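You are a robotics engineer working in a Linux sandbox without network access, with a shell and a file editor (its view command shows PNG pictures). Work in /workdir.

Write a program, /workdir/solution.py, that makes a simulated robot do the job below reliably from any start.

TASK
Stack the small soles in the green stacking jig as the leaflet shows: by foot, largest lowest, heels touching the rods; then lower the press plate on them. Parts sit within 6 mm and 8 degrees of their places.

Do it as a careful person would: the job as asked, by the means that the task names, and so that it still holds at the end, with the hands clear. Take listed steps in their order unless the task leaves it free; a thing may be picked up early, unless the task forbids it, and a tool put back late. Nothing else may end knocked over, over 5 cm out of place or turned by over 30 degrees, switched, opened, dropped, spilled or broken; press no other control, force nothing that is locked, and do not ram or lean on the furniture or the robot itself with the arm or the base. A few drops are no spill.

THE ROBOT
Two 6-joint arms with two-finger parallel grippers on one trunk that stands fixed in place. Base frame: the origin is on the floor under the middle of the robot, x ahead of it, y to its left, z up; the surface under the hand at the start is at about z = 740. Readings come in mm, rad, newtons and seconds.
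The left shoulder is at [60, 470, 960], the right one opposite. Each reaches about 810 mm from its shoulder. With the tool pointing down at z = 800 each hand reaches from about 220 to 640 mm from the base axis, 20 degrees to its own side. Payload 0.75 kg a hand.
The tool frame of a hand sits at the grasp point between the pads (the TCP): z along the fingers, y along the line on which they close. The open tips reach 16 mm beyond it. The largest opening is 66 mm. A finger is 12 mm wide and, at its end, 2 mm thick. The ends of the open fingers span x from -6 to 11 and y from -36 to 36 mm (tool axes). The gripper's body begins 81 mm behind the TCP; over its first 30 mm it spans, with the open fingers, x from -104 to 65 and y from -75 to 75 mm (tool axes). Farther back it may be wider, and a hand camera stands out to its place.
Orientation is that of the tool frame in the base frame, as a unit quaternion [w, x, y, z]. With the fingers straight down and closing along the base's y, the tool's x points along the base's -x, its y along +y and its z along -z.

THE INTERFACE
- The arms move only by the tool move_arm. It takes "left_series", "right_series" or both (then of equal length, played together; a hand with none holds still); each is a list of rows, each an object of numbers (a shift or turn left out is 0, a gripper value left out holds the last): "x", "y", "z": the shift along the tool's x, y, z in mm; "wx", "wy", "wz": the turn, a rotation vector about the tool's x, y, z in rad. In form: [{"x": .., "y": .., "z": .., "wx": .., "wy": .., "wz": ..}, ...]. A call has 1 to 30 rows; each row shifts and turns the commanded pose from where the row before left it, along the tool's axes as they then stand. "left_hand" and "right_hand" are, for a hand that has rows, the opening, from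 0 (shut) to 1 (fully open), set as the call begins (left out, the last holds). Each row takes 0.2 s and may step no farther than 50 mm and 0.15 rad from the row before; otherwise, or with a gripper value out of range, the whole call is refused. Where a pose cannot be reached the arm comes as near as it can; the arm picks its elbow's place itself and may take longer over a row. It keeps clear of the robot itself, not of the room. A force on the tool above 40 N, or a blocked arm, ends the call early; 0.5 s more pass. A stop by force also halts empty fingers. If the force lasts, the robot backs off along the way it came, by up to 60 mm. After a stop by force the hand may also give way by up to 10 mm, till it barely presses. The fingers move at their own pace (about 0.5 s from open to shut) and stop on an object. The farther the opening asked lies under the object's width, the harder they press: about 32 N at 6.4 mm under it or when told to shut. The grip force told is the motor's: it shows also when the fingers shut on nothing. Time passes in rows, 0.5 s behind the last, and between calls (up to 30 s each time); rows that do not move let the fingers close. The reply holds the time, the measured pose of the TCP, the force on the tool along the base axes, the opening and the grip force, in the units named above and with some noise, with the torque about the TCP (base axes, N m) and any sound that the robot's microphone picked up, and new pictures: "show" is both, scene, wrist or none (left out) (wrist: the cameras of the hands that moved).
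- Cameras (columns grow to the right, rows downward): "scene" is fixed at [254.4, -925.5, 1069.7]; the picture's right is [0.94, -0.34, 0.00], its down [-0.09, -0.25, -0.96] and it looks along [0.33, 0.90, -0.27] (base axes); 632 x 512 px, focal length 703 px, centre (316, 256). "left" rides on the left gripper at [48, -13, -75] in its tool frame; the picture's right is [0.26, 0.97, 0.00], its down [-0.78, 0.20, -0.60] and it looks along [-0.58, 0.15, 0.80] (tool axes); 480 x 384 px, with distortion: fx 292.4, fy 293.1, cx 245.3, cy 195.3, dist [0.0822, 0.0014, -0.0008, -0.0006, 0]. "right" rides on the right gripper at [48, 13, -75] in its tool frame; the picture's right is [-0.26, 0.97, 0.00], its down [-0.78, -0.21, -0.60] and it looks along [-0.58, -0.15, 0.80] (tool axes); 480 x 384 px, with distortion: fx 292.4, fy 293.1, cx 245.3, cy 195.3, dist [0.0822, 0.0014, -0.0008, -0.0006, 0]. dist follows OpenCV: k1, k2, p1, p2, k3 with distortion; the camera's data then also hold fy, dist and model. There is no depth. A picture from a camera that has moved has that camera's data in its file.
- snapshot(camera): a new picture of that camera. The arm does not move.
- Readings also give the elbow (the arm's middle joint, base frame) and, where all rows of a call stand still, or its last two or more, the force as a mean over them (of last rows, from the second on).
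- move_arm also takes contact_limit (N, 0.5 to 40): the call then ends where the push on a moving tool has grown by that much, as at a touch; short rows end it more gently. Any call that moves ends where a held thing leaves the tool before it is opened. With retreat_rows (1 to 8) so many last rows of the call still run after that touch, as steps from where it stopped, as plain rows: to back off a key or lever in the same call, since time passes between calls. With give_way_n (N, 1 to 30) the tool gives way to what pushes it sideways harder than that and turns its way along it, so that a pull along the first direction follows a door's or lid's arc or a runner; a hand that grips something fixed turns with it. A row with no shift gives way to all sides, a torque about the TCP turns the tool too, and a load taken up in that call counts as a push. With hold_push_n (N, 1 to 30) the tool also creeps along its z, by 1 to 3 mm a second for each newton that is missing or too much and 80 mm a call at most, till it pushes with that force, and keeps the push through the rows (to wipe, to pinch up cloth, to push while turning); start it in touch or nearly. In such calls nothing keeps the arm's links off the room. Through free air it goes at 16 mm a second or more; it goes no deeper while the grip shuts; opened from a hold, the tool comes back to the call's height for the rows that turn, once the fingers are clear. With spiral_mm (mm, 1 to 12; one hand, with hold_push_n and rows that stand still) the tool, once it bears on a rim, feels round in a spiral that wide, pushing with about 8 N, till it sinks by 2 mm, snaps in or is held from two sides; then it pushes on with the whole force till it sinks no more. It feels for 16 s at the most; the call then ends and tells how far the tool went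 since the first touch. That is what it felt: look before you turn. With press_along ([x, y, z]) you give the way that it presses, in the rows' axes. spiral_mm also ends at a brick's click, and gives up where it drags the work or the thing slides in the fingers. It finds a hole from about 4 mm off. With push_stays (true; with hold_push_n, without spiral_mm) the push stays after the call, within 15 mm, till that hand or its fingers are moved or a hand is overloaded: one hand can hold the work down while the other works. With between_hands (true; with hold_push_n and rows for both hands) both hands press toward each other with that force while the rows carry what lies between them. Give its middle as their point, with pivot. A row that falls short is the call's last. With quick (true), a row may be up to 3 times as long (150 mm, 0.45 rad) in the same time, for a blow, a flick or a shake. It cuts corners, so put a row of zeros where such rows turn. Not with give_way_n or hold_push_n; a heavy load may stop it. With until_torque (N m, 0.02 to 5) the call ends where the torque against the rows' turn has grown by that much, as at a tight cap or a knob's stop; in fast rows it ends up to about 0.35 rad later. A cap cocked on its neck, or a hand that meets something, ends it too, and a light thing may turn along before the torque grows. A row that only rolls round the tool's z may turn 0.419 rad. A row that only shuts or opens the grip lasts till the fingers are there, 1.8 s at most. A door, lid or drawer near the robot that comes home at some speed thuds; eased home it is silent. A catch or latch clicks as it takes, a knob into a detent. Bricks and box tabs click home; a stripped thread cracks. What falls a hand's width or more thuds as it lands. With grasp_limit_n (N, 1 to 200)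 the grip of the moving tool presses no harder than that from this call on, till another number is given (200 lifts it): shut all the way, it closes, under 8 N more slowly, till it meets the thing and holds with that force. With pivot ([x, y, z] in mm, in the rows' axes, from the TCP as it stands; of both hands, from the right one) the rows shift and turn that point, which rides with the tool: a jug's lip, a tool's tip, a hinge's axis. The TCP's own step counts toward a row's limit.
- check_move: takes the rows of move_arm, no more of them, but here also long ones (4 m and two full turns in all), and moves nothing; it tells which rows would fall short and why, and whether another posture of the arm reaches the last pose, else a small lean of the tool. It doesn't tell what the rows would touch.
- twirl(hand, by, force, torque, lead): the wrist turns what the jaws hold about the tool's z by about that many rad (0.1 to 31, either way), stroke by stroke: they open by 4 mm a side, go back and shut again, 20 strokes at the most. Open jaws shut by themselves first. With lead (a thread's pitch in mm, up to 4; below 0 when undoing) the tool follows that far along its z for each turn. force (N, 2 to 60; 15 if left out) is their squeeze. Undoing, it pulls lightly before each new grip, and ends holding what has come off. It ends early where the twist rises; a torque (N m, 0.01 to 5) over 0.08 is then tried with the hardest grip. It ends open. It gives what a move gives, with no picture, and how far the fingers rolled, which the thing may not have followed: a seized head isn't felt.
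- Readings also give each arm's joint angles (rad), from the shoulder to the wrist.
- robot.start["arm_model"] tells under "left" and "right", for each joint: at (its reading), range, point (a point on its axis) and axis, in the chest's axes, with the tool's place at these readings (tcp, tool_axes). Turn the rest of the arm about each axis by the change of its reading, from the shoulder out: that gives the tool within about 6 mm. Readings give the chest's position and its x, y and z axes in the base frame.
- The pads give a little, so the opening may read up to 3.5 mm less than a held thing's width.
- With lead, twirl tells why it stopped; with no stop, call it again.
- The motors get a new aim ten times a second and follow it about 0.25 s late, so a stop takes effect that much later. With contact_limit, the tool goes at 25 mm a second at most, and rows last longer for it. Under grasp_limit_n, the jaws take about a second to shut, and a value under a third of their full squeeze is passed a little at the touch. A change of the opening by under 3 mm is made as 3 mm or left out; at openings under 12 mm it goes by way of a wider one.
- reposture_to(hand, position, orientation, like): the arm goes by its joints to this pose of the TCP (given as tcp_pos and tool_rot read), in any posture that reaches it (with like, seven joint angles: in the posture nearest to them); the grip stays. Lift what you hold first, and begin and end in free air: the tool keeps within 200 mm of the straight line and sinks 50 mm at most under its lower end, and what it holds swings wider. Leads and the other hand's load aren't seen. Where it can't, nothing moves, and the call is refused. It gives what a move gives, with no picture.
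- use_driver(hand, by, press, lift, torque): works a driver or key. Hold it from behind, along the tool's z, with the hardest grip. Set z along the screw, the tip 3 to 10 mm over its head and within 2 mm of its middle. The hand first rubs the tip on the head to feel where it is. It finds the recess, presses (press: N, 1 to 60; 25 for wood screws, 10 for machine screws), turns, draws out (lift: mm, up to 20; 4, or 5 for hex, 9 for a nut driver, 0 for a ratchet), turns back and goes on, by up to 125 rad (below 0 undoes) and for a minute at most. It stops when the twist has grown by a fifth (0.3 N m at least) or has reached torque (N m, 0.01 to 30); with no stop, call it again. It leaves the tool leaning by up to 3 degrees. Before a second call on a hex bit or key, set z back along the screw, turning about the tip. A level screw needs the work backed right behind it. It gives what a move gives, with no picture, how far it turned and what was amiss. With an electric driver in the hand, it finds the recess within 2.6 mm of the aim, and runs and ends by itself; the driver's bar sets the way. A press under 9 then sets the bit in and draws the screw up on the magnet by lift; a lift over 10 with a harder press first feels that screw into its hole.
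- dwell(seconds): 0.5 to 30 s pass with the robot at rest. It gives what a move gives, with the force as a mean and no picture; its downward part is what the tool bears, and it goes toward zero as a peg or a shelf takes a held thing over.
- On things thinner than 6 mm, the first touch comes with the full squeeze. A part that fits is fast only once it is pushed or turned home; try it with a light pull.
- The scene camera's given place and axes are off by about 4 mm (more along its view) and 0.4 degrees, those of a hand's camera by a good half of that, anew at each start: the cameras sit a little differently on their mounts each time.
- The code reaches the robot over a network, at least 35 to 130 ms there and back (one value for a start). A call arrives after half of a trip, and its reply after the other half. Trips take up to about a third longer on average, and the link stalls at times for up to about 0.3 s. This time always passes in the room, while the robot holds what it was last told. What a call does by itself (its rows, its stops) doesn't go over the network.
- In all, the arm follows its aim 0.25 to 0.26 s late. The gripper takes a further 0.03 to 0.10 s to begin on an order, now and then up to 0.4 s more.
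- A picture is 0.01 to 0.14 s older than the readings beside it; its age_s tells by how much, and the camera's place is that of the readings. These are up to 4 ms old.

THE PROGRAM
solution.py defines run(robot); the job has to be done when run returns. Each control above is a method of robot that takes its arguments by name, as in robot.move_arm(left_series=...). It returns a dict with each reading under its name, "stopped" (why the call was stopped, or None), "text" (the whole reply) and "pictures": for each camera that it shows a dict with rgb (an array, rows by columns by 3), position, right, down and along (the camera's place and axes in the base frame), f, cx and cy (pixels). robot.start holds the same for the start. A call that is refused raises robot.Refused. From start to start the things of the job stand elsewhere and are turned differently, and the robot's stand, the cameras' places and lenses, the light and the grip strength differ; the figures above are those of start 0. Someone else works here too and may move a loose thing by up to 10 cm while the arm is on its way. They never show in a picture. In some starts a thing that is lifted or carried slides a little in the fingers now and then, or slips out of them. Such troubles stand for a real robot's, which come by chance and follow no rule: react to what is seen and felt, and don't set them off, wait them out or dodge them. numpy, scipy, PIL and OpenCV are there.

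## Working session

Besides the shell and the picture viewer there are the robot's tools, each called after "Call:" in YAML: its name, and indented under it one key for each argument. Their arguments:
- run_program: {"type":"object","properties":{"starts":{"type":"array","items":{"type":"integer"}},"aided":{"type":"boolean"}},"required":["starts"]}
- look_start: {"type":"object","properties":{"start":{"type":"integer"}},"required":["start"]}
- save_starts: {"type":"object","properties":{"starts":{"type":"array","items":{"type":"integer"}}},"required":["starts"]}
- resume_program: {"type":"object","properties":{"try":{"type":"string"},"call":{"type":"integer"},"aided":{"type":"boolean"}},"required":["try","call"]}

Start 0 reads:
time_s: 0.0
left_tcp_pos: [346.3, 64.6, 1016.2]
left_tool_rot: [-0.006, 0.002, 1.0, 0.007]
left_force: [-1.1, 0.4, -0.4]
left_ft_torque: [-0.01, 0.02, -0.01]
left_opening: 66.0
left_grip_force: 0.1
left_joint angles: [0.955, 0.522, 0.0, 0.963, 0.002, 1.674, 0.951]
left_elbow: [176.0, 306.0, 1189.9]
right_tcp_pos: [377.0, -177.6, 988.9]
right_tool_rot: [-0.006, -0.002, 1.0, -0.004]
right_force: [-0.7, 0.5, 0.0]
right_ft_torque: [0.0, 0.01, 0.01]
right_opening: 66.0
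right_grip_force: 0.0
right_joint angles: [0.745, 0.271, 0.0, 1.45, 0.002, 1.436, 0.74]
right_elbow: [161.0, -377.0, 1232.9]
chest position: [-0.1, 0.1, 959.9]
chest axes: [[1.0, 0.0, 0.0], [0.0, 1.0, 0.0], [0.0, 0.0, 1.0]]
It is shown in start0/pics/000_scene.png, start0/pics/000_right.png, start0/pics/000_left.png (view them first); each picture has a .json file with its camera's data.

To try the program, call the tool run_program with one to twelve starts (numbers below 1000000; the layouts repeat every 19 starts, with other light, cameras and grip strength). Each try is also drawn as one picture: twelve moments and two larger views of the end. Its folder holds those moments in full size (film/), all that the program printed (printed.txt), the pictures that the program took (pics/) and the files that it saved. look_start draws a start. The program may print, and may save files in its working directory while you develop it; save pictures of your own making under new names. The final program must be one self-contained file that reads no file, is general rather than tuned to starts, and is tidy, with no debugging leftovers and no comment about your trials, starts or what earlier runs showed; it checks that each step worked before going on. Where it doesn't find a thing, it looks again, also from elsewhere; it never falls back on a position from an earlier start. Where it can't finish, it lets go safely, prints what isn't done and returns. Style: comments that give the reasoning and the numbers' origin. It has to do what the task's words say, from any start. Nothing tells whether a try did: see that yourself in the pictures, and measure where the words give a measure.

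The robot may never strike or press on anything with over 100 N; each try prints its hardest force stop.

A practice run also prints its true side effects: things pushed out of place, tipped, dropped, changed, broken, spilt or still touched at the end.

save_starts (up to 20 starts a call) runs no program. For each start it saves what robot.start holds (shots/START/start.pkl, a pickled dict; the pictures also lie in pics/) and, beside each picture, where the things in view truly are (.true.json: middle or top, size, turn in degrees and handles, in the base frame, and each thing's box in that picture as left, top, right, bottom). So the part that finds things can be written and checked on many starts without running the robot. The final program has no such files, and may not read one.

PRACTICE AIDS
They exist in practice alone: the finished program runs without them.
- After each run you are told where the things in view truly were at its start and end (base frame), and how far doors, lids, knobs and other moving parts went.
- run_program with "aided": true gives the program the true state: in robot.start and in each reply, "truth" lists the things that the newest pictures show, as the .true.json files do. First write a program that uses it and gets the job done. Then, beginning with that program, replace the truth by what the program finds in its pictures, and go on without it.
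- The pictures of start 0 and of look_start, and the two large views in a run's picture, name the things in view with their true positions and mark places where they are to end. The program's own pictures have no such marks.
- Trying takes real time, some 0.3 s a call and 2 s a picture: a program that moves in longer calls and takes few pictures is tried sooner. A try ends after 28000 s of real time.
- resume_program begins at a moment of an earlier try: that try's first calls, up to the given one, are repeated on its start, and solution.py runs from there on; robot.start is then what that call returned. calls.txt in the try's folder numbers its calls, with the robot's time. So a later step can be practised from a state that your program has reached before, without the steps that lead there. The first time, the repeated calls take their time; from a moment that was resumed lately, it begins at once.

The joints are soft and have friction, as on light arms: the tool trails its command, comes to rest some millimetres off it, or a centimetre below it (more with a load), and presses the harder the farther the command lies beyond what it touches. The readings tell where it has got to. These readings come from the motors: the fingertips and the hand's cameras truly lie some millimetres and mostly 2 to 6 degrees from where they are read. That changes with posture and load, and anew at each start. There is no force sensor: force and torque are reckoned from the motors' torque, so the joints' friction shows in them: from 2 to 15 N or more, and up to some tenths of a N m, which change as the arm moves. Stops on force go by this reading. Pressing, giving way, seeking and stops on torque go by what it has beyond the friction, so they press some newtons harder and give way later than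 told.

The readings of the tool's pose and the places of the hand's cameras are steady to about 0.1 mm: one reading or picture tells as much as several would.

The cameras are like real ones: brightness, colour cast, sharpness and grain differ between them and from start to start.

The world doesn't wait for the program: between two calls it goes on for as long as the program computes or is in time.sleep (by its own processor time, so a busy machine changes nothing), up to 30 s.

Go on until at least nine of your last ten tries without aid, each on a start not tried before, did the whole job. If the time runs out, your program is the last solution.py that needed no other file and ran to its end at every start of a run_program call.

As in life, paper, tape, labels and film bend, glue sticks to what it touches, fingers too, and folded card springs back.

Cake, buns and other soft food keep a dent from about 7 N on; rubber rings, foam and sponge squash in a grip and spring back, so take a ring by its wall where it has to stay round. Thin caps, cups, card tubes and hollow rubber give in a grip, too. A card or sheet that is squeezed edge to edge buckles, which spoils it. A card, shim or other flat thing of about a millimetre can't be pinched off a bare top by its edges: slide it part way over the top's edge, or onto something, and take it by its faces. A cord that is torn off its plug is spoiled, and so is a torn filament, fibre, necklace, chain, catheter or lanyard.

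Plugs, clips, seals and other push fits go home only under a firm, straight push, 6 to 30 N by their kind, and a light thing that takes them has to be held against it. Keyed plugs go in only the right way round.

```bash
cd /workdir; ls -laR . | head -50; cat start0/pics/*.json; nproc; free -g; python3 -c "import cv2, scipy, numpy; print(cv2.__version__, scipy.__version__, numpy.__version__)"
```

```text
.:
total 16
drwxr-xr-x  4 agent agent 4096 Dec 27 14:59 .
drwxr-xr-x 22 root  root  4096 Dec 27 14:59 ..
drwxr-xr-x  2 agent agent 4096 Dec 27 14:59 pics
drwxr-xr-x  3 agent agent 4096 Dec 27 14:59 start0

./pics:
total 8
drwxr-xr-x 2 agent agent 4096 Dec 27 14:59 .
drwxr-xr-x 4 agent agent 4096 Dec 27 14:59 ..

./start0:
total 12
drwxr-xr-x 3 agent agent 4096 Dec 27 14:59 .
drwxr-xr-x 4 agent agent 4096 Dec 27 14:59 ..
drwxr-xr-x 2 agent agent 4096 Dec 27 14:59 pics

./start0/pics:
total 896
drwxr-xr-x 2 agent agent   4096 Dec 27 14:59 .
drwxr-xr-x 3 agent agent   4096 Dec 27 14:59 ..
-rw-r--r-- 1 agent agent    274 Jan  1  1970 000_left.json
-rw-r--r-- 1 agent agent 222689 Jan  1  1970 000_left.png
-rw-r--r-- 1 agent agent    275 Jan  1  1970 000_right.json
-rw-r--r-- 1 agent agent 236815 Jan  1  1970 000_right.png
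-rw-r--r-- 1 agent agent    196 Jan  1  1970 000_scene.json
-rw-r--r-- 1 agent agent 430096 Jan  1  1970 000_scene.png
{"position": [299.8, 51.1, 1091.4], "right": [-0.2526, 0.9674, 0.0186], "down": [0.7834, 0.1933, 0.5907], "along": [0.5679, 0.1637, -0.8066], "f": 292.4, "cx": 245.3, "cy": 195.3, "fy": 293.1, "dist": [0.0822, 0.0014, -0.0008, -0.0006, 0], "model": "radial", "age_s": 0.043}{"position": [329.6, -164.8, 1064.9], "right": [0.252, 0.9677, -0.01], "down": [0.7839, -0.1981, 0.5884], "along": [0.5674, -0.1561, -0.8085], "f": 292.4, "cx": 245.3, "cy": 195.3, "fy": 293.1, "dist": [0.0822, 0.0014, -0.0008, -0.0006, 0], "model": "radial", "age_s": 0.056}{"position": [254.4, -925.5, 1069.7], "right": [0.9386, -0.345, 0.0], "down": [-0.0918, -0.2498, -0.9639], "along": [0.3326, 0.9047, -0.2662], "f": 703.4, "cx": 316.0, "cy": 256.0, "age_s": 0.057}2
               total        used        free      shared  buff/cache   available
Mem:               3           0           3           0           0           3
Swap:              0           0           0
4.12.0 1.16.1 2.3.5
```

View /workdir/start0/pics/000_scene.png

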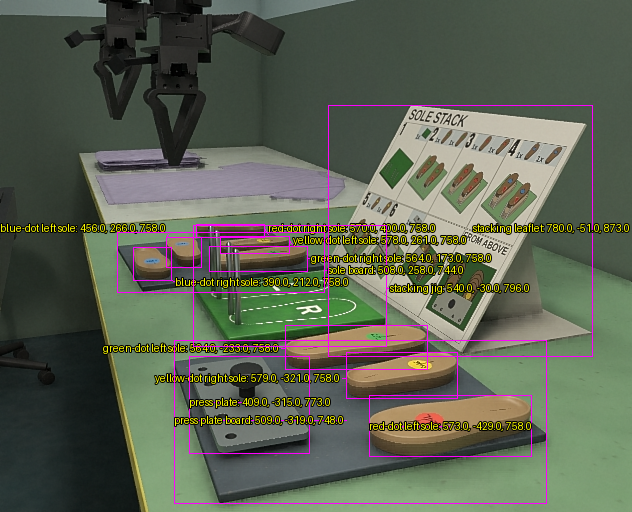

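View /workdir/start0/pics/000_right.png

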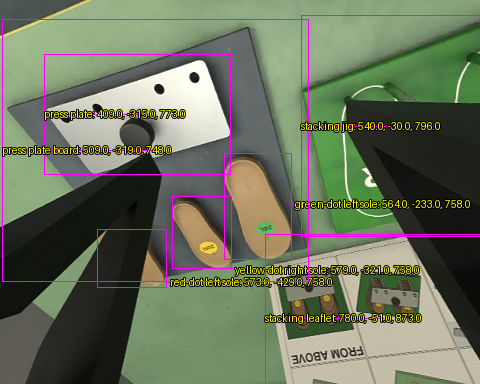

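View /workdir/start0/pics/000_left.png

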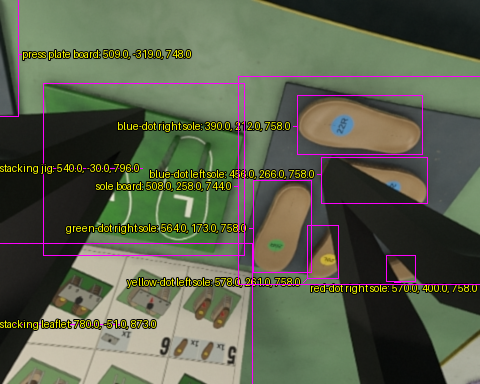

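Call:
save_starts:
  starts: [0,1,2,3,4,5,6,7,8,9,10,11,12,13,14,15,16,17,18]

```text
shots/0: start.pkl, pics/000_scene.true.json, pics/000_right.true.json, pics/000_left.true.json
shots/1: start.pkl, pics/000_scene.true.json, pics/000_right.true.json, pics/000_left.true.json
shots/2: start.pkl, pics/000_scene.true.json, pics/000_right.true.json, pics/000_left.true.json
shots/3: start.pkl, pics/000_scene.true.json, pics/000_right.true.json, pics/000_left.true.json
shots/4: start.pkl, pics/000_scene.true.json, pics/000_right.true.json, pics/000_left.true.json
shots/5: start.pkl, pics/000_scene.true.json, pics/000_right.true.json, pics/000_left.true.json
shots/6: start.pkl, pics/000_scene.true.json, pics/000_right.true.json, pics/000_left.true.json
shots/7: start.pkl, pics/000_scene.true.json, pics/000_right.true.json, pics/000_left.true.json
shots/8: start.pkl, pics/000_scene.true.json, pics/000_right.true.json, pics/000_left.true.json
shots/9: start.pkl, pics/000_scene.true.json, pics/000_right.true.json, pics/000_left.true.json
shots/10: start.pkl, pics/000_scene.true.json, pics/000_right.true.json, pics/000_left.true.json
shots/11: start.pkl, pics/000_scene.true.json, pics/000_right.true.json, pics/000_left.true.json
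shots/12: start.pkl, pics/000_scene.true.json, pics/000_right.true.json, pics/000_left.true.json
shots/13: start.pkl, pics/000_scene.true.json, pics/000_right.true.json, pics/000_left.true.json
shots/14: start.pkl, pics/000_scene.true.json, pics/000_right.true.json, pics/000_left.true.json
shots/15: start.pkl, pics/000_scene.true.json, pics/000_right.true.json, pics/000_left.true.json
shots/16: start.pkl, pics/000_scene.true.json, pics/000_right.true.json, pics/000_left.true.json
shots/17: start.pkl, pics/000_scene.true.json, pics/000_right.true.json, pics/000_left.true.json
shots/18: start.pkl, pics/000_scene.true.json, pics/000_right.true.json, pics/000_left.true.json
```

```bash
cd /workdir; ls -R shots/0; cat shots/0/pics/000_scene.true.json; echo; python3 -c "
import pickle
s=pickle.load(open('shots/0/start.pkl','rb'))
for k,v in s.items():
    if k=='pictures':
        for c,p in v.items():
            print(c,{a:(b.shape if hasattr(b,'shape') else b) for a,b in p.items()})
    else: print(k,':',v)
"
```

```text
shots/0:
pics
start.pkl

shots/0/pics:
000_left.json
000_left.png
000_left.true.json
000_right.json
000_right.png
000_right.true.json
000_scene.json
000_scene.png
000_scene.true.json
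{"time_s": 0.0, "things": [{"name": "red-dot right sole", "centre": [570.0, 400.0, 758.0], "size": [59.0, 155.0, 19.0], "yaw": 36.0, "tilt": 7, "foot_top_z": [738.0, 778.0], "box": [196, 224, 264, 237]}, {"name": "yellow-dot left sole", "centre": [578.0, 261.0, 758.0], "size": [49.0, 129.0, 19.0], "yaw": -91.0, "tilt": 0, "foot_top_z": [749.0, 768.0], "box": [220, 236, 289, 253]}, {"name": "green-dot right sole", "centre": [564.0, 173.0, 758.0], "size": [64.0, 169.0, 19.0], "yaw": -89.0, "tilt": 0, "foot_top_z": [749.0, 768.0], "box": [209, 246, 307, 271]}, {"name": "blue-dot left sole", "centre": [456.0, 266.0, 758.0], "size": [54.0, 142.0, 19.0], "yaw": -1.0, "tilt": 0, "foot_top_z": [749.0, 768.0], "box": [166, 237, 201, 267]}, {"name": "green-dot left sole", "centre": [564.0, -233.0, 758.0], "size": [64.0, 169.0, 19.0], "yaw": -90.0, "tilt": 0, "foot_top_z": [749.0, 768.0], "box": [285, 325, 427, 369]}, {"name": "yellow-dot right sole", "centre": [579.0, -321.0, 758.0], "size": [49.0, 129.0, 19.0], "yaw": -87.0, "tilt": 0, "foot_top_z": [749.0, 768.0], "box": [346, 352, 457, 398]}, {"name": "red-dot left sole", "centre": [573.0, -429.0, 758.0], "size": [59.0, 155.0, 19.0], "yaw": 89.0, "tilt": 0, "foot_top_z": [749.0, 768.0], "box": [369, 395, 531, 456]}, {"name": "blue-dot right sole", "centre": [390.0, 212.0, 758.0], "size": [54.0, 142.0, 19.0], "yaw": -178.0, "tilt": 0, "foot_top_z": [749.0, 768.0], "box": [133, 247, 171, 280]}, {"name": "press plate", "centre": [409.0, -315.0, 773.0], "size": [176.0, 80.0, 34.0], "yaw": -92.0, "tilt": 0, "foot_top_z": [756.0, 790.0], "box": [189, 356, 309, 453]}, {"name": "press plate board", "centre": [509.0, -319.0, 748.0], "size": [270.0, 300.0, 16.0], "yaw": -92.0, "tilt": 0, "foot_top_z": [740.0, 756.0], "box": [174, 340, 546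, 503]}, {"name": "stacking jig", "centre": [540.0, -30.0, 796.0], "size": [230.0, 210.0, 112.0], "yaw": -90.0, "tilt": 0, "foot_top_z": [740.0, 852.0], "box": [193, 225, 386, 346]}, {"name": "sole board", "centre": [508.0, 258.0, 744.0], "size": [270.0, 300.0, 9.0], "yaw": -87.0, "tilt": 0, "foot_top_z": [740.0, 749.0], "box": [117, 232, 324, 292]}, {"name": "stacking leaflet", "centre": [780.0, -51.0, 873.0], "size": [420.0, 193.0, 265.0], "yaw": -89.0, "tilt": 0, "foot_top_z": [740.0, 1005.0], "box": [328, 105, 592, 356]}]}
stopped : None
text : time_s: 0.0
left_tcp_pos: [346.3, 64.6, 1016.2]
left_tool_rot: [-0.006, 0.002, 1.0, 0.007]
left_force: [-1.1, 0.4, -0.4]
left_ft_torque: [-0.01, 0.02, -0.01]
left_opening: 66.0
left_grip_force: 0.1
left_joint angles: [0.955, 0.522, 0.0, 0.963, 0.002, 1.674, 0.951]
left_elbow: [176.0, 306.0, 1189.9]
right_tcp_pos: [377.0, -177.6, 988.9]
right_tool_rot: [-0.006, -0.002, 1.0, -0.004]
right_force: [-0.7, 0.5, 0.0]
right_ft_torque: [0.0, 0.01, 0.01]
right_opening: 66.0
right_grip_force: 0.0
right_joint angles: [0.745, 0.271, 0.0, 1.45, 0.002, 1.436, 0.74]
right_elbow: [161.0, -377.0, 1232.9]
chest position: [-0.1, 0.1, 959.9]
chest axes: [[1.0, 0.0, 0.0], [0.0, 1.0, 0.0], [0.0, 0.0, 1.0]]
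time_s : 0.0
left_tcp_pos : [346.3, 64.6, 1016.2]
left_tool_rot : [-0.006, 0.002, 1.0, 0.007]
left_force : [-1.1, 0.4, -0.4]
left_ft_torque : [-0.01, 0.02, -0.01]
left_opening : 66.0
left_grip_force : 0.1
left_joint angles : [0.955, 0.522, 0.0, 0.963, 0.002, 1.674, 0.951]
left_elbow : [176.0, 306.0, 1189.9]
right_tcp_pos : [377.0, -177.6, 988.9]
right_tool_rot : [-0.006, -0.002, 1.0, -0.004]
right_force : [-0.7, 0.5, 0.0]
right_ft_torque : [0.0, 0.01, 0.01]
right_opening : 66.0
right_grip_force : 0.0
right_joint angles : [0.745, 0.271, 0.0, 1.45, 0.002, 1.436, 0.74]
right_elbow : [161.0, -377.0, 1232.9]
chest position : [-0.1, 0.1, 959.9]
chest axes : [[1.0, 0.0, 0.0], [0.0, 1.0, 0.0], [0.0, 0.0, 1.0]]
scene {'position': (3,), 'right': (3,), 'down': (3,), 'along': (3,), 'f': 703.4, 'cx': 316.0, 'cy': 256.0, 'age_s': 0.057, 'rgb': (512, 632, 3)}
right {'position': (3,), 'right': (3,), 'down': (3,), 'along': (3,), 'f': 292.4, 'cx': 245.3, 'cy': 195.3, 'fy': 293.1, 'dist': (5,), 'model': 'radial', 'age_s': 0.056, 'rgb': (384, 480, 3)}
left {'position': (3,), 'right': (3,), 'down': (3,), 'along': (3,), 'f': 292.4, 'cx': 245.3, 'cy': 195.3, 'fy': 293.1, 'dist': (5,), 'model': 'radial', 'age_s': 0.043, 'rgb': (384, 480, 3)}
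arm_model : {'left': {'at': [0.95522, 0.52168, 0.0, 0.96412, 0.00209, 1.67412, 0.95033], 'range': [[-3.05433, 3.05433], [-1.81514, 1.22173], [0.0, 0.0], [0.03491, 3.10669], [-3.05433, 3.05433], [-1.8326, 2.19911], [-3.05433, 3.05433]], 'point': [[60.0, 470.0, -48.0], [60.0, 470.0, 0.0], [60.0, 470.0, 0.0], [176.1, 305.8, 230.4], [291.2, 143.1, 247.4], [348.7, 61.7, 255.9], [347.4, 63.2, 151.2]], 'axis': [[0.0, 0.0, -1.0], [0.8165, 0.5774, 0.0], [0.0, 0.0, 0.0], [0.8165, 0.5774, 0.0], [-0.5753, 0.8135, -0.0849], [0.8166, 0.5772, -0.002], [0.0122, -0.0138, 0.9998]], 'slides': [False, False, False, False, False, False, False], 'tcp': [346.3, 64.5, 56.2], 'tool_axes': [[-0.9999, 0.0042, 0.0115], [0.0044, 0.9999, 0.0137], [-0.0114, 0.0138, -0.9998]]}, 'right': {'at': [0.74456, 0.27018, 0.0, 1.45019, 0.00175, 1.43693, 0.74002], 'range': [[-3.05433, 3.05433], [-1.81514, 1.22173], [0.0, 0.0], [0.03491, 3.10669], [-3.05433, 3.05433], [-1.8326, 2.19911], [-3.05433, 3.05433]], 'point': [[60.0, -470.0, -48.1], [60.0, -470.0, 0.0], [60.0, -470.0, 0.0], [161.1, -376.9, 273.2], [306.5, -242.8, 243.4], [379.2, -175.8, 228.6], [377.9, -176.8, 123.8]], 'axis': [[0.0, 0.0, 1.0], [-0.6776, 0.7354, 0.0], [0.0, 0.0, 0.0], [-0.6776, 0.7354, 0.0], [0.7272, 0.6701, -0.1489], [-0.6774, 0.7356, 0.0017], [-0.0126, -0.0093, -0.9999]], 'slides': [False, False, False, False, False, False, False], 'tcp': [376.8, -177.7, 28.8], 'tool_axes': [[-0.9999, -0.0035, 0.0118], [-0.0036, 1.0, -0.0092], [-0.0118, -0.0093, -0.9999]]}}
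```

```bash
cd /workdir; cat > /tmp/dump.py <<'E'
import json,glob
for s in range(19):
    things={}
    for c in ['scene','left','right']:
        for t in json.load(open(f'shots/{s}/pics/000_{c}.true.json'))['things']:
            things[t['name']]=t
    print('--',s)
    for n in sorted(things):
        t=things[n]
        print('  %-24s'%n,t['centre'],t['size'],t['yaw'],t['tilt'],t['foot_top_z'],{k:v for k,v in t.items() if k not in('name','centre','size','yaw','tilt','foot_top_z','box')})
E
python3 /tmp/dump.py
```

```text
-- 0
  blue-dot left sole       [456.0, 266.0, 758.0] [54.0, 142.0, 19.0] -1.0 0 [749.0, 768.0] {}
  blue-dot right sole      [390.0, 212.0, 758.0] [54.0, 142.0, 19.0] -178.0 0 [749.0, 768.0] {}
  green-dot left sole      [564.0, -233.0, 758.0] [64.0, 169.0, 19.0] -90.0 0 [749.0, 768.0] {}
  green-dot right sole     [564.0, 173.0, 758.0] [64.0, 169.0, 19.0] -89.0 0 [749.0, 768.0] {}
  press plate              [409.0, -315.0, 773.0] [176.0, 80.0, 34.0] -92.0 0 [756.0, 790.0] {}
  press plate board        [509.0, -319.0, 748.0] [270.0, 300.0, 16.0] -92.0 0 [740.0, 756.0] {}
  red-dot left sole        [573.0, -429.0, 758.0] [59.0, 155.0, 19.0] 89.0 0 [749.0, 768.0] {}
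  red-dot right sole       [570.0, 400.0, 758.0] [59.0, 155.0, 19.0] 36.0 7 [738.0, 778.0] {}
  sole board               [508.0, 258.0, 744.0] [270.0, 300.0, 9.0] -87.0 0 [740.0, 749.0] {}
  stacking jig             [540.0, -30.0, 796.0] [230.0, 210.0, 112.0] -90.0 0 [740.0, 852.0] {}
  stacking leaflet         [780.0, -51.0, 873.0] [420.0, 193.0, 265.0] -89.0 0 [740.0, 1005.0] {}
  yellow-dot left sole     [578.0, 261.0, 758.0] [49.0, 129.0, 19.0] -91.0 0 [749.0, 768.0] {}
  yellow-dot right sole    [579.0, -321.0, 758.0] [49.0, 129.0, 19.0] -87.0 0 [749.0, 768.0] {}
-- 1
  blue-dot left sole       [408.0, 315.0, 758.0] [54.0, 142.0, 19.0] -4.0 0 [749.0, 768.0] {}
  blue-dot right sole      [340.0, 264.0, 758.0] [54.0, 142.0, 19.0] 179.0 0 [749.0, 768.0] {}
  green-dot left sole      [425.0, -194.0, 758.0] [64.0, 169.0, 19.0] 82.0 0 [749.0, 768.0] {}
  green-dot right sole     [512.0, 217.0, 758.0] [64.0, 169.0, 19.0] -92.0 0 [749.0, 768.0] {}
  press plate              [320.0, -385.0, 767.0] [176.0, 80.0, 34.0] 97.0 14 [741.0, 794.0] {}
  press plate board        [454.0, -291.0, 748.0] [270.0, 300.0, 16.0] -81.0 0 [740.0, 756.0] {}
  red-dot left sole        [525.0, -371.0, 758.0] [59.0, 155.0, 19.0] -84.0 0 [749.0, 768.0] {}
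  red-dot right sole       [517.0, 395.0, 758.0] [59.0, 155.0, 19.0] -87.0 0 [749.0, 768.0] {}
  sole board               [460.0, 305.0, 744.0] [270.0, 300.0, 9.0] -90.0 0 [740.0, 749.0] {}
  stacking jig             [490.0, 20.0, 796.0] [230.0, 210.0, 112.0] -90.0 0 [740.0, 852.0] {}
  yellow-dot left sole     [530.0, 305.0, 758.0] [49.0, 129.0, 19.0] -94.0 0 [749.0, 768.0] {}
  yellow-dot right sole    [523.0, -280.0, 758.0] [49.0, 129.0, 19.0] -76.0 0 [749.0, 768.0] {}
-- 2
  blue-dot left sole       [403.0, 273.0, 758.0] [54.0, 142.0, 19.0] -3.0 0 [749.0, 768.0] {}
  blue-dot right sole      [309.0, 216.0, 758.0] [54.0, 142.0, 19.0] -166.0 0 [749.0, 768.0] {}
  green-dot left sole      [549.0, -203.0, 758.0] [64.0, 169.0, 19.0] -91.0 0 [749.0, 768.0] {}
  green-dot right sole     [509.0, 177.0, 758.0] [64.0, 169.0, 19.0] -91.0 0 [749.0, 768.0] {}
  press plate              [373.0, -264.0, 773.0] [176.0, 80.0, 34.0] 72.0 5 [748.0, 797.0] {}
  press plate board        [450.0, -320.0, 748.0] [270.0, 300.0, 16.0] -90.0 0 [740.0, 756.0] {}
  red-dot left sole        [508.0, -410.0, 758.0] [59.0, 155.0, 19.0] -93.0 0 [749.0, 768.0] {}
  red-dot right sole       [511.0, 355.0, 758.0] [59.0, 155.0, 19.0] -86.0 0 [749.0, 768.0] {}
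  sole board               [455.0, 264.0, 744.0] [270.0, 300.0, 9.0] -89.0 0 [740.0, 749.0] {}
  stacking jig             [490.0, -30.0, 796.0] [230.0, 210.0, 112.0] -90.0 0 [740.0, 852.0] {}
  yellow-dot left sole     [571.0, 278.0, 758.0] [49.0, 129.0, 19.0] -88.0 0 [749.0, 768.0] {}
  yellow-dot right sole    [520.0, -320.0, 758.0] [49.0, 129.0, 19.0] -85.0 0 [749.0, 768.0] {}
-- 3
  blue-dot left sole       [448.0, 320.0, 758.0] [54.0, 142.0, 19.0] -4.0 0 [749.0, 768.0] {}
  blue-dot right sole      [380.0, 270.0, 758.0] [54.0, 142.0, 19.0] 179.0 0 [749.0, 768.0] {}
  green-dot left sole      [552.0, -184.0, 758.0] [64.0, 169.0, 19.0] -89.0 0 [749.0, 768.0] {}
  green-dot right sole     [552.0, 222.0, 758.0] [64.0, 169.0, 19.0] -92.0 0 [749.0, 768.0] {}
  press plate              [388.0, -245.0, 773.0] [176.0, 80.0, 34.0] -101.0 0 [756.0, 790.0] {}
  press plate board        [498.0, -270.0, 748.0] [270.0, 300.0, 16.0] -91.0 0 [740.0, 756.0] {}
  red-dot left sole        [555.0, -362.0, 758.0] [59.0, 155.0, 19.0] -94.0 0 [749.0, 768.0] {}
  red-dot right sole       [545.0, 453.0, 758.0] [59.0, 155.0, 19.0] -8.0 6 [740.0, 776.0] {}
  sole board               [500.0, 310.0, 744.0] [270.0, 300.0, 9.0] -90.0 0 [740.0, 749.0] {}
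  stacking jig             [540.0, 20.0, 796.0] [230.0, 210.0, 112.0] -90.0 0 [740.0, 852.0] {}
  yellow-dot left sole     [570.0, 310.0, 758.0] [49.0, 129.0, 19.0] -94.0 0 [749.0, 768.0] {}
  yellow-dot right sole    [568.0, -271.0, 758.0] [49.0, 129.0, 19.0] -86.0 0 [749.0, 768.0] {}
-- 4
  blue-dot left sole       [398.0, 220.0, 758.0] [54.0, 142.0, 19.0] -4.0 0 [749.0, 768.0] {}
  blue-dot right sole      [330.0, 170.0, 758.0] [54.0, 142.0, 19.0] 179.0 0 [749.0, 768.0] {}
  green-dot left sole      [519.0, -271.0, 758.0] [64.0, 169.0, 19.0] -90.0 0 [749.0, 768.0] {}
  green-dot right sole     [502.0, 122.0, 758.0] [64.0, 169.0, 19.0] -92.0 0 [749.0, 768.0] {}
  press plate              [303.0, -339.0, 765.0] [176.0, 80.0, 34.0] 88.0 12 [740.0, 790.0] {}
  press plate board        [463.0, -357.0, 748.0] [270.0, 300.0, 16.0] -92.0 0 [740.0, 756.0] {}
  red-dot left sole        [534.0, -486.0, 758.0] [59.0, 155.0, 19.0] 72.0 0 [749.0, 768.0] {}
  red-dot right sole       [531.0, 331.0, 758.0] [59.0, 155.0, 19.0] 49.0 0 [749.0, 768.0] {}
  sole board               [450.0, 210.0, 744.0] [270.0, 300.0, 9.0] -90.0 0 [740.0, 749.0] {}
  stacking jig             [490.0, -80.0, 796.0] [230.0, 210.0, 112.0] -90.0 0 [740.0, 852.0] {}
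  yellow-dot left sole     [520.0, 210.0, 758.0] [49.0, 129.0, 19.0] -94.0 0 [749.0, 768.0] {}
  yellow-dot right sole    [533.0, -360.0, 758.0] [49.0, 129.0, 19.0] -87.0 0 [749.0, 768.0] {}
-- 5
  blue-dot left sole       [452.0, 324.0, 758.0] [54.0, 142.0, 19.0] -5.0 0 [749.0, 768.0] {}
  blue-dot right sole      [383.0, 275.0, 758.0] [54.0, 142.0, 19.0] 178.0 0 [749.0, 768.0] {}
  green-dot left sole      [559.0, -177.0, 758.0] [64.0, 169.0, 19.0] -94.0 0 [749.0, 768.0] {}
  green-dot right sole     [553.0, 224.0, 758.0] [64.0, 169.0, 19.0] -93.0 0 [749.0, 768.0] {}
  press plate              [388.0, -310.0, 772.0] [176.0, 80.0, 34.0] 99.0 5 [747.0, 797.0] {}
  press plate board        [499.0, -259.0, 748.0] [270.0, 300.0, 16.0] -96.0 0 [740.0, 756.0] {}
  red-dot left sole        [547.0, -355.0, 758.0] [59.0, 155.0, 19.0] -99.0 0 [749.0, 768.0] {}
  red-dot right sole       [563.0, 402.0, 758.0] [59.0, 155.0, 19.0] -88.0 0 [749.0, 768.0] {}
  stacking jig             [540.0, 20.0, 796.0] [230.0, 210.0, 112.0] -90.0 0 [740.0, 852.0] {}
  yellow-dot left sole     [573.0, 311.0, 758.0] [49.0, 129.0, 19.0] -95.0 0 [749.0, 768.0] {}
  yellow-dot right sole    [568.0, -266.0, 758.0] [49.0, 129.0, 19.0] -91.0 0 [749.0, 768.0] {}
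-- 6
  blue-dot left sole       [448.0, 320.0, 758.0] [54.0, 142.0, 19.0] -4.0 0 [749.0, 768.0] {}
  blue-dot right sole      [380.0, 270.0, 758.0] [54.0, 142.0, 19.0] 179.0 0 [749.0, 768.0] {}
  green-dot left sole      [554.0, -169.0, 758.0] [64.0, 169.0, 19.0] -87.0 0 [749.0, 768.0] {}
  green-dot right sole     [552.0, 222.0, 758.0] [64.0, 169.0, 19.0] -92.0 0 [749.0, 768.0] {}
  press plate              [403.0, -259.0, 773.0] [176.0, 80.0, 34.0] -89.0 0 [756.0, 790.0] {}
  press plate board        [503.0, -257.0, 748.0] [270.0, 300.0, 16.0] -89.0 0 [740.0, 756.0] {}
  red-dot left sole        [590.0, -367.0, 758.0] [59.0, 155.0, 19.0] 124.0 0 [749.0, 768.0] {}
  red-dot right sole       [558.0, 400.0, 758.0] [59.0, 155.0, 19.0] -87.0 0 [749.0, 768.0] {}
  sole board               [500.0, 310.0, 744.0] [270.0, 300.0, 9.0] -90.0 0 [740.0, 749.0] {}
  stacking jig             [540.0, 20.0, 796.0] [230.0, 210.0, 112.0] -90.0 0 [740.0, 852.0] {}
  yellow-dot left sole     [570.0, 310.0, 758.0] [49.0, 129.0, 19.0] -94.0 0 [749.0, 768.0] {}
  yellow-dot right sole    [573.0, -256.0, 758.0] [49.0, 129.0, 19.0] -84.0 0 [749.0, 768.0] {}
-- 7
  blue-dot left sole       [398.0, 320.0, 758.0] [54.0, 142.0, 19.0] -4.0 0 [749.0, 768.0] {}
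  blue-dot right sole      [330.0, 270.0, 758.0] [54.0, 142.0, 19.0] 179.0 0 [749.0, 768.0] {}
  green-dot left sole      [506.0, -178.0, 758.0] [64.0, 169.0, 19.0] 89.0 0 [749.0, 768.0] {}
  green-dot right sole     [502.0, 223.0, 758.0] [64.0, 169.0, 19.0] -92.0 0 [749.0, 768.0] {}
  press plate              [348.0, -329.0, 773.0] [176.0, 80.0, 34.0] -76.0 0 [756.0, 790.0] {}
  press plate board        [457.0, -302.0, 748.0] [270.0, 300.0, 16.0] -86.0 0 [740.0, 756.0] {}
  red-dot left sole        [522.0, -388.0, 758.0] [59.0, 155.0, 19.0] -89.0 0 [749.0, 768.0] {}
  red-dot right sole       [508.0, 401.0, 758.0] [59.0, 155.0, 19.0] -87.0 0 [749.0, 768.0] {}
  sole board               [450.0, 310.0, 744.0] [270.0, 300.0, 9.0] -90.0 0 [740.0, 749.0] {}
  stacking jig             [490.0, 20.0, 796.0] [230.0, 210.0, 112.0] -90.0 0 [740.0, 852.0] {}
  yellow-dot left sole     [520.0, 310.0, 758.0] [49.0, 129.0, 19.0] -94.0 0 [749.0, 768.0] {}
  yellow-dot right sole    [527.0, -296.0, 758.0] [49.0, 129.0, 19.0] -81.0 0 [749.0, 768.0] {}
-- 8
  blue-dot left sole       [348.0, 420.0, 758.0] [54.0, 142.0, 19.0] -4.0 0 [749.0, 768.0] {}
  blue-dot right sole      [280.0, 370.0, 758.0] [54.0, 142.0, 19.0] 179.0 0 [749.0, 768.0] {}
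  green-dot left sole      [462.0, -87.0, 758.0] [64.0, 169.0, 19.0] -83.0 0 [749.0, 768.0] {}
  green-dot right sole     [452.0, 322.0, 758.0] [64.0, 169.0, 19.0] -92.0 0 [749.0, 768.0] {}
  press plate              [318.0, -187.0, 773.0] [176.0, 80.0, 34.0] -85.0 0 [756.0, 790.0] {}
  press plate board        [417.0, -179.0, 748.0] [270.0, 300.0, 16.0] -85.0 0 [740.0, 756.0] {}
  red-dot left sole        [483.0, -264.0, 758.0] [59.0, 155.0, 19.0] -88.0 0 [749.0, 768.0] {}
  red-dot right sole       [415.0, 542.0, 758.0] [59.0, 155.0, 19.0] 86.0 0 [749.0, 768.0] {}
  sole board               [400.0, 410.0, 744.0] [270.0, 300.0, 9.0] -90.0 0 [740.0, 749.0] {}
  stacking jig             [440.0, 120.0, 796.0] [230.0, 210.0, 112.0] -90.0 0 [740.0, 852.0] {}
  stacking leaflet         [705.0, 136.0, 873.0] [420.0, 193.0, 265.0] -88.0 0 [740.0, 1005.0] {}
  yellow-dot left sole     [489.0, 419.0, 758.0] [49.0, 129.0, 19.0] 111.0 0 [749.0, 768.0] {}
  yellow-dot right sole    [487.0, -172.0, 758.0] [49.0, 129.0, 19.0] -80.0 0 [749.0, 768.0] {}
-- 9
  blue-dot left sole       [410.0, 367.0, 758.0] [54.0, 142.0, 19.0] 0.0 0 [749.0, 768.0] {}
  blue-dot right sole      [346.0, 312.0, 758.0] [54.0, 142.0, 19.0] -177.0 0 [749.0, 768.0] {}
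  green-dot left sole      [500.0, -150.0, 758.0] [64.0, 169.0, 19.0] 85.0 0 [749.0, 768.0] {}
  green-dot right sole     [521.0, 276.0, 758.0] [64.0, 169.0, 19.0] -88.0 0 [749.0, 768.0] {}
  press plate              [356.0, -311.0, 771.0] [176.0, 80.0, 34.0] -75.0 5 [746.0, 795.0] {}
  press plate board        [457.0, -233.0, 748.0] [270.0, 300.0, 16.0] -91.0 0 [740.0, 756.0] {}
  red-dot left sole        [513.0, -325.0, 758.0] [59.0, 155.0, 19.0] -94.0 0 [749.0, 768.0] {}
  red-dot right sole       [515.0, 454.0, 758.0] [59.0, 155.0, 19.0] -83.0 0 [749.0, 768.0] {}
  sole board               [463.0, 360.0, 744.0] [270.0, 300.0, 9.0] -86.0 0 [740.0, 749.0] {}
  stacking jig             [490.0, 70.0, 796.0] [230.0, 210.0, 112.0] -90.0 0 [740.0, 852.0] {}
  yellow-dot left sole     [533.0, 365.0, 758.0] [49.0, 129.0, 19.0] -90.0 0 [749.0, 768.0] {}
  yellow-dot right sole    [527.0, -235.0, 758.0] [49.0, 129.0, 19.0] -86.0 0 [749.0, 768.0] {}
-- 10
  blue-dot left sole       [448.0, 363.0, 758.0] [54.0, 142.0, 19.0] -5.0 0 [749.0, 768.0] {}
  blue-dot right sole      [326.0, 293.0, 754.0] [54.0, 142.0, 19.0] -179.0 11 [739.0, 770.0] {}
  green-dot left sole      [559.0, -137.0, 758.0] [64.0, 169.0, 19.0] -86.0 0 [749.0, 768.0] {}
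  green-dot right sole     [551.0, 264.0, 758.0] [64.0, 169.0, 19.0] -93.0 0 [749.0, 768.0] {}
  press plate              [362.0, -99.0, 766.0] [176.0, 80.0, 34.0] 94.0 5 [742.0, 790.0] {}
  press plate board        [510.0, -227.0, 748.0] [270.0, 300.0, 16.0] -88.0 0 [740.0, 756.0] {}
  red-dot left sole        [571.0, -315.0, 758.0] [59.0, 155.0, 19.0] -91.0 0 [749.0, 768.0] {}
  red-dot right sole       [559.0, 442.0, 758.0] [59.0, 155.0, 19.0] -88.0 0 [749.0, 768.0] {}
  sole board               [500.0, 352.0, 744.0] [270.0, 300.0, 9.0] -91.0 0 [740.0, 749.0] {}
  stacking jig             [540.0, 70.0, 796.0] [230.0, 210.0, 112.0] -90.0 0 [740.0, 852.0] {}
  yellow-dot left sole     [570.0, 351.0, 758.0] [49.0, 129.0, 19.0] -95.0 0 [749.0, 768.0] {}
  yellow-dot right sole    [580.0, -224.0, 758.0] [49.0, 129.0, 19.0] -83.0 0 [749.0, 768.0] {}
-- 11
  blue-dot left sole       [408.0, 315.0, 758.0] [54.0, 142.0, 19.0] -1.0 0 [749.0, 768.0] {}
  blue-dot right sole      [342.0, 262.0, 758.0] [54.0, 142.0, 19.0] -178.0 0 [749.0, 768.0] {}
  green-dot left sole      [509.0, -186.0, 758.0] [64.0, 169.0, 19.0] -92.0 0 [749.0, 768.0] {}
  green-dot right sole     [516.0, 222.0, 758.0] [64.0, 169.0, 19.0] -89.0 0 [749.0, 768.0] {}
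  press plate              [316.0, -109.0, 765.0] [176.0, 80.0, 34.0] -98.0 5 [740.0, 790.0] {}
  press plate board        [450.0, -270.0, 748.0] [270.0, 300.0, 16.0] -94.0 0 [740.0, 756.0] {}
  red-dot left sole        [504.0, -389.0, 758.0] [59.0, 155.0, 19.0] -62.0 0 [749.0, 768.0] {}
  red-dot right sole       [482.0, 448.0, 758.0] [59.0, 155.0, 19.0] 2.0 6 [740.0, 776.0] {}
  sole board               [460.0, 307.0, 744.0] [270.0, 300.0, 9.0] -87.0 0 [740.0, 749.0] {}
  stacking jig             [490.0, 20.0, 796.0] [230.0, 210.0, 112.0] -90.0 0 [740.0, 852.0] {}
  yellow-dot left sole     [530.0, 310.0, 758.0] [49.0, 129.0, 19.0] -91.0 0 [749.0, 768.0] {}
  yellow-dot right sole    [520.0, -275.0, 758.0] [49.0, 129.0, 19.0] -89.0 0 [749.0, 768.0] {}
-- 12
  blue-dot left sole       [363.0, 421.0, 758.0] [54.0, 142.0, 19.0] -1.0 0 [749.0, 768.0] {}
  blue-dot right sole      [298.0, 367.0, 758.0] [54.0, 142.0, 19.0] -178.0 0 [749.0, 768.0] {}
  green-dot left sole      [465.0, -99.0, 758.0] [64.0, 169.0, 19.0] 90.0 0 [749.0, 768.0] {}
  green-dot right sole     [473.0, 330.0, 758.0] [64.0, 169.0, 19.0] -89.0 0 [749.0, 768.0] {}
  press plate              [299.0, -185.0, 773.0] [176.0, 80.0, 34.0] -95.0 0 [756.0, 790.0] {}
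  press plate board        [398.0, -194.0, 748.0] [270.0, 300.0, 16.0] -95.0 0 [740.0, 756.0] {}
  red-dot left sole        [449.0, -289.0, 758.0] [59.0, 155.0, 19.0] -98.0 0 [749.0, 768.0] {}
  red-dot right sole       [468.0, 508.0, 758.0] [59.0, 155.0, 19.0] -84.0 0 [749.0, 768.0] {}
  sole board               [416.0, 414.0, 744.0] [270.0, 300.0, 9.0] -87.0 0 [740.0, 749.0] {}
  stacking jig             [440.0, 120.0, 796.0] [230.0, 210.0, 112.0] -90.0 0 [740.0, 852.0] {}
  stacking leaflet         [709.0, 124.0, 873.0] [420.0, 193.0, 265.0] -90.0 0 [740.0, 1005.0] {}
  yellow-dot left sole     [485.0, 418.0, 758.0] [49.0, 129.0, 19.0] -91.0 0 [749.0, 768.0] {}
  yellow-dot right sole    [468.0, -200.0, 758.0] [49.0, 129.0, 19.0] -90.0 0 [749.0, 768.0] {}
-- 13
  blue-dot left sole       [398.0, 318.0, 758.0] [54.0, 142.0, 19.0] -6.0 0 [749.0, 768.0] {}
  blue-dot right sole      [328.0, 270.0, 758.0] [54.0, 142.0, 19.0] 177.0 0 [749.0, 768.0] {}
  green-dot left sole      [519.0, -207.0, 758.0] [64.0, 169.0, 19.0] -96.0 0 [749.0, 768.0] {}
  green-dot right sole     [498.0, 216.0, 758.0] [64.0, 169.0, 19.0] -94.0 0 [749.0, 768.0] {}
  press plate              [317.0, -357.0, 770.0] [176.0, 80.0, 34.0] 104.0 5 [745.0, 795.0] {}
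  press plate board        [456.0, -287.0, 748.0] [270.0, 300.0, 16.0] -98.0 0 [740.0, 756.0] {}
  red-dot left sole        [502.0, -384.0, 758.0] [59.0, 155.0, 19.0] -101.0 0 [749.0, 768.0] {}
  red-dot right sole       [511.0, 393.0, 758.0] [59.0, 155.0, 19.0] -89.0 0 [749.0, 768.0] {}
  sole board               [449.0, 305.0, 744.0] [270.0, 300.0, 9.0] -92.0 0 [740.0, 749.0] {}
  stacking jig             [490.0, 20.0, 796.0] [230.0, 210.0, 112.0] -90.0 0 [740.0, 852.0] {}
  yellow-dot left sole     [557.0, 301.0, 758.0] [49.0, 129.0, 19.0] 101.0 0 [749.0, 768.0] {}
  yellow-dot right sole    [526.0, -296.0, 758.0] [49.0, 129.0, 19.0] -93.0 0 [749.0, 768.0] {}
-- 14
  blue-dot left sole       [398.0, 270.0, 758.0] [54.0, 142.0, 19.0] -4.0 0 [749.0, 768.0] {}
  blue-dot right sole      [330.0, 220.0, 758.0] [54.0, 142.0, 19.0] 179.0 0 [749.0, 768.0] {}
  green-dot left sole      [511.0, -217.0, 758.0] [64.0, 169.0, 19.0] 87.0 0 [749.0, 768.0] {}
  green-dot right sole     [502.0, 172.0, 758.0] [64.0, 169.0, 19.0] -92.0 0 [749.0, 768.0] {}
  press plate              [351.0, -323.0, 773.0] [176.0, 80.0, 34.0] -88.0 0 [756.0, 790.0] {}
  press plate board        [451.0, -321.0, 748.0] [270.0, 300.0, 16.0] -88.0 0 [740.0, 756.0] {}
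  red-dot left sole        [509.0, -439.0, 758.0] [59.0, 155.0, 19.0] -105.0 0 [749.0, 768.0] {}
  red-dot right sole       [508.0, 350.0, 758.0] [59.0, 155.0, 19.0] -87.0 0 [749.0, 768.0] {}
  sole board               [450.0, 260.0, 744.0] [270.0, 300.0, 9.0] -90.0 0 [740.0, 749.0] {}
  stacking jig             [490.0, -30.0, 796.0] [230.0, 210.0, 112.0] -90.0 0 [740.0, 852.0] {}
  yellow-dot left sole     [520.0, 260.0, 758.0] [49.0, 129.0, 19.0] -94.0 0 [749.0, 768.0] {}
  yellow-dot right sole    [521.0, -318.0, 758.0] [49.0, 129.0, 19.0] -83.0 0 [749.0, 768.0] {}
-- 15
  blue-dot left sole       [359.0, 322.0, 758.0] [54.0, 142.0, 19.0] -8.0 0 [749.0, 768.0] {}
  blue-dot right sole      [288.0, 276.0, 758.0] [54.0, 142.0, 19.0] 175.0 0 [749.0, 768.0] {}
  green-dot left sole      [438.0, -190.0, 758.0] [64.0, 169.0, 19.0] -79.0 0 [749.0, 768.0] {}
  green-dot right sole     [456.0, 218.0, 758.0] [64.0, 169.0, 19.0] -96.0 0 [749.0, 768.0] {}
  press plate              [302.0, -301.0, 773.0] [176.0, 80.0, 34.0] -81.0 0 [756.0, 790.0] {}
  press plate board        [401.0, -285.0, 748.0] [270.0, 300.0, 16.0] -81.0 0 [740.0, 756.0] {}
  red-dot left sole        [473.0, -364.0, 758.0] [59.0, 155.0, 19.0] -84.0 0 [749.0, 768.0] {}
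  red-dot right sole       [473.0, 395.0, 758.0] [59.0, 155.0, 19.0] -91.0 0 [749.0, 768.0] {}
  sole board               [410.0, 309.0, 744.0] [270.0, 300.0, 9.0] -94.0 0 [740.0, 749.0] {}
  stacking jig             [440.0, 20.0, 796.0] [230.0, 210.0, 112.0] -90.0 0 [740.0, 852.0] {}
  stacking leaflet         [706.0, -18.0, 873.0] [420.0, 193.0, 265.0] -86.0 0 [740.0, 1005.0] {}
  yellow-dot left sole     [480.0, 304.0, 758.0] [49.0, 129.0, 19.0] -98.0 0 [749.0, 768.0] {}
  yellow-dot right sole    [470.0, -273.0, 758.0] [49.0, 129.0, 19.0] -76.0 0 [749.0, 768.0] {}
-- 16
  blue-dot left sole       [451.0, 272.0, 758.0] [54.0, 142.0, 19.0] -7.0 0 [749.0, 768.0] {}
  blue-dot right sole      [380.0, 226.0, 758.0] [54.0, 142.0, 19.0] 176.0 0 [749.0, 768.0] {}
  green-dot left sole      [557.0, -225.0, 758.0] [64.0, 169.0, 19.0] -90.0 0 [749.0, 768.0] {}
  green-dot right sole     [549.0, 168.0, 758.0] [64.0, 169.0, 19.0] -95.0 0 [749.0, 768.0] {}
  press plate              [345.0, -339.0, 766.0] [176.0, 80.0, 34.0] 86.0 13 [740.0, 792.0] {}
  press plate board        [501.0, -310.0, 748.0] [270.0, 300.0, 16.0] -92.0 0 [740.0, 756.0] {}
  red-dot left sole        [555.0, -403.0, 758.0] [59.0, 155.0, 19.0] -95.0 0 [749.0, 768.0] {}
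  red-dot right sole       [565.0, 345.0, 758.0] [59.0, 155.0, 19.0] -90.0 0 [749.0, 768.0] {}
  sole board               [502.0, 259.0, 744.0] [270.0, 300.0, 9.0] -93.0 0 [740.0, 749.0] {}
  stacking jig             [540.0, -30.0, 796.0] [230.0, 210.0, 112.0] -90.0 0 [740.0, 852.0] {}
  yellow-dot left sole     [572.0, 254.0, 758.0] [49.0, 129.0, 19.0] -97.0 0 [749.0, 768.0] {}
  yellow-dot right sole    [580.0, -307.0, 758.0] [49.0, 129.0, 19.0] -94.0 0 [749.0, 768.0] {}
-- 17
  blue-dot left sole       [414.0, 317.0, 758.0] [54.0, 142.0, 19.0] -10.0 0 [749.0, 768.0] {}
  blue-dot right sole      [307.0, 292.0, 757.0] [54.0, 142.0, 19.0] -3.0 16 [739.0, 775.0] {}
  green-dot left sole      [515.0, -179.0, 758.0] [64.0, 169.0, 19.0] -86.0 0 [749.0, 768.0] {}
  green-dot right sole     [507.0, 209.0, 758.0] [64.0, 169.0, 19.0] -98.0 0 [749.0, 768.0] {}
  press plate              [365.0, -271.0, 773.0] [176.0, 80.0, 34.0] -88.0 0 [756.0, 790.0] {}
  press plate board        [465.0, -268.0, 748.0] [270.0, 300.0, 16.0] -88.0 0 [740.0, 756.0] {}
  red-dot left sole        [540.0, -374.0, 758.0] [59.0, 155.0, 19.0] 63.0 0 [749.0, 768.0] {}
  red-dot right sole       [526.0, 436.0, 758.0] [59.0, 155.0, 19.0] -14.0 6 [740.0, 776.0] {}
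  sole board               [464.0, 302.0, 744.0] [270.0, 300.0, 9.0] -96.0 0 [740.0, 749.0] {}
  stacking jig             [490.0, 20.0, 796.0] [230.0, 210.0, 112.0] -90.0 0 [740.0, 852.0] {}
  yellow-dot left sole     [534.0, 294.0, 758.0] [49.0, 129.0, 19.0] -100.0 0 [749.0, 768.0] {}
  yellow-dot right sole    [535.0, -266.0, 758.0] [49.0, 129.0, 19.0] -83.0 0 [749.0, 768.0] {}
-- 18
  blue-dot left sole       [403.0, 317.0, 758.0] [54.0, 142.0, 19.0] -7.0 0 [749.0, 768.0] {}
  blue-dot right sole      [332.0, 271.0, 758.0] [54.0, 142.0, 19.0] 176.0 0 [749.0, 768.0] {}
  green-dot left sole      [502.0, -182.0, 758.0] [64.0, 169.0, 19.0] -88.0 0 [749.0, 768.0] {}
  green-dot right sole     [501.0, 214.0, 758.0] [64.0, 169.0, 19.0] -95.0 0 [749.0, 768.0] {}
  press plate              [333.0, -364.0, 769.0] [176.0, 80.0, 34.0] 63.0 5 [745.0, 794.0] {}
  press plate board        [450.0, -270.0, 748.0] [270.0, 300.0, 16.0] -90.0 0 [740.0, 756.0] {}
  red-dot left sole        [523.0, -394.0, 758.0] [59.0, 155.0, 19.0] 100.0 0 [749.0, 768.0] {}
  red-dot right sole       [516.0, 391.0, 758.0] [59.0, 155.0, 19.0] -90.0 0 [749.0, 768.0] {}
  sole board               [454.0, 304.0, 744.0] [270.0, 300.0, 9.0] -93.0 0 [740.0, 749.0] {}
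  stacking jig             [490.0, 20.0, 796.0] [230.0, 210.0, 112.0] -90.0 0 [740.0, 852.0] {}
  yellow-dot left sole     [524.0, 300.0, 758.0] [49.0, 129.0, 19.0] -97.0 0 [749.0, 768.0] {}
  yellow-dot right sole    [520.0, -270.0, 758.0] [49.0, 129.0, 19.0] -85.0 0 [749.0, 768.0] {}
```

```bash
cd /workdir; mkdir -p v; python3 -c "
from PIL import Image
import numpy as np
for k in range(0,19,6):
    W=Image.new('RGB',(632*3,512*2))
    for i in range(6):
        if k+i<19:
            W.paste(Image.open(f'shots/{k+i}/pics/000_scene.png'),((i%3)*632,(i//3)*512))
    W.save(f'v/scenes{k}.png')
"
```

```text
(no output)
```

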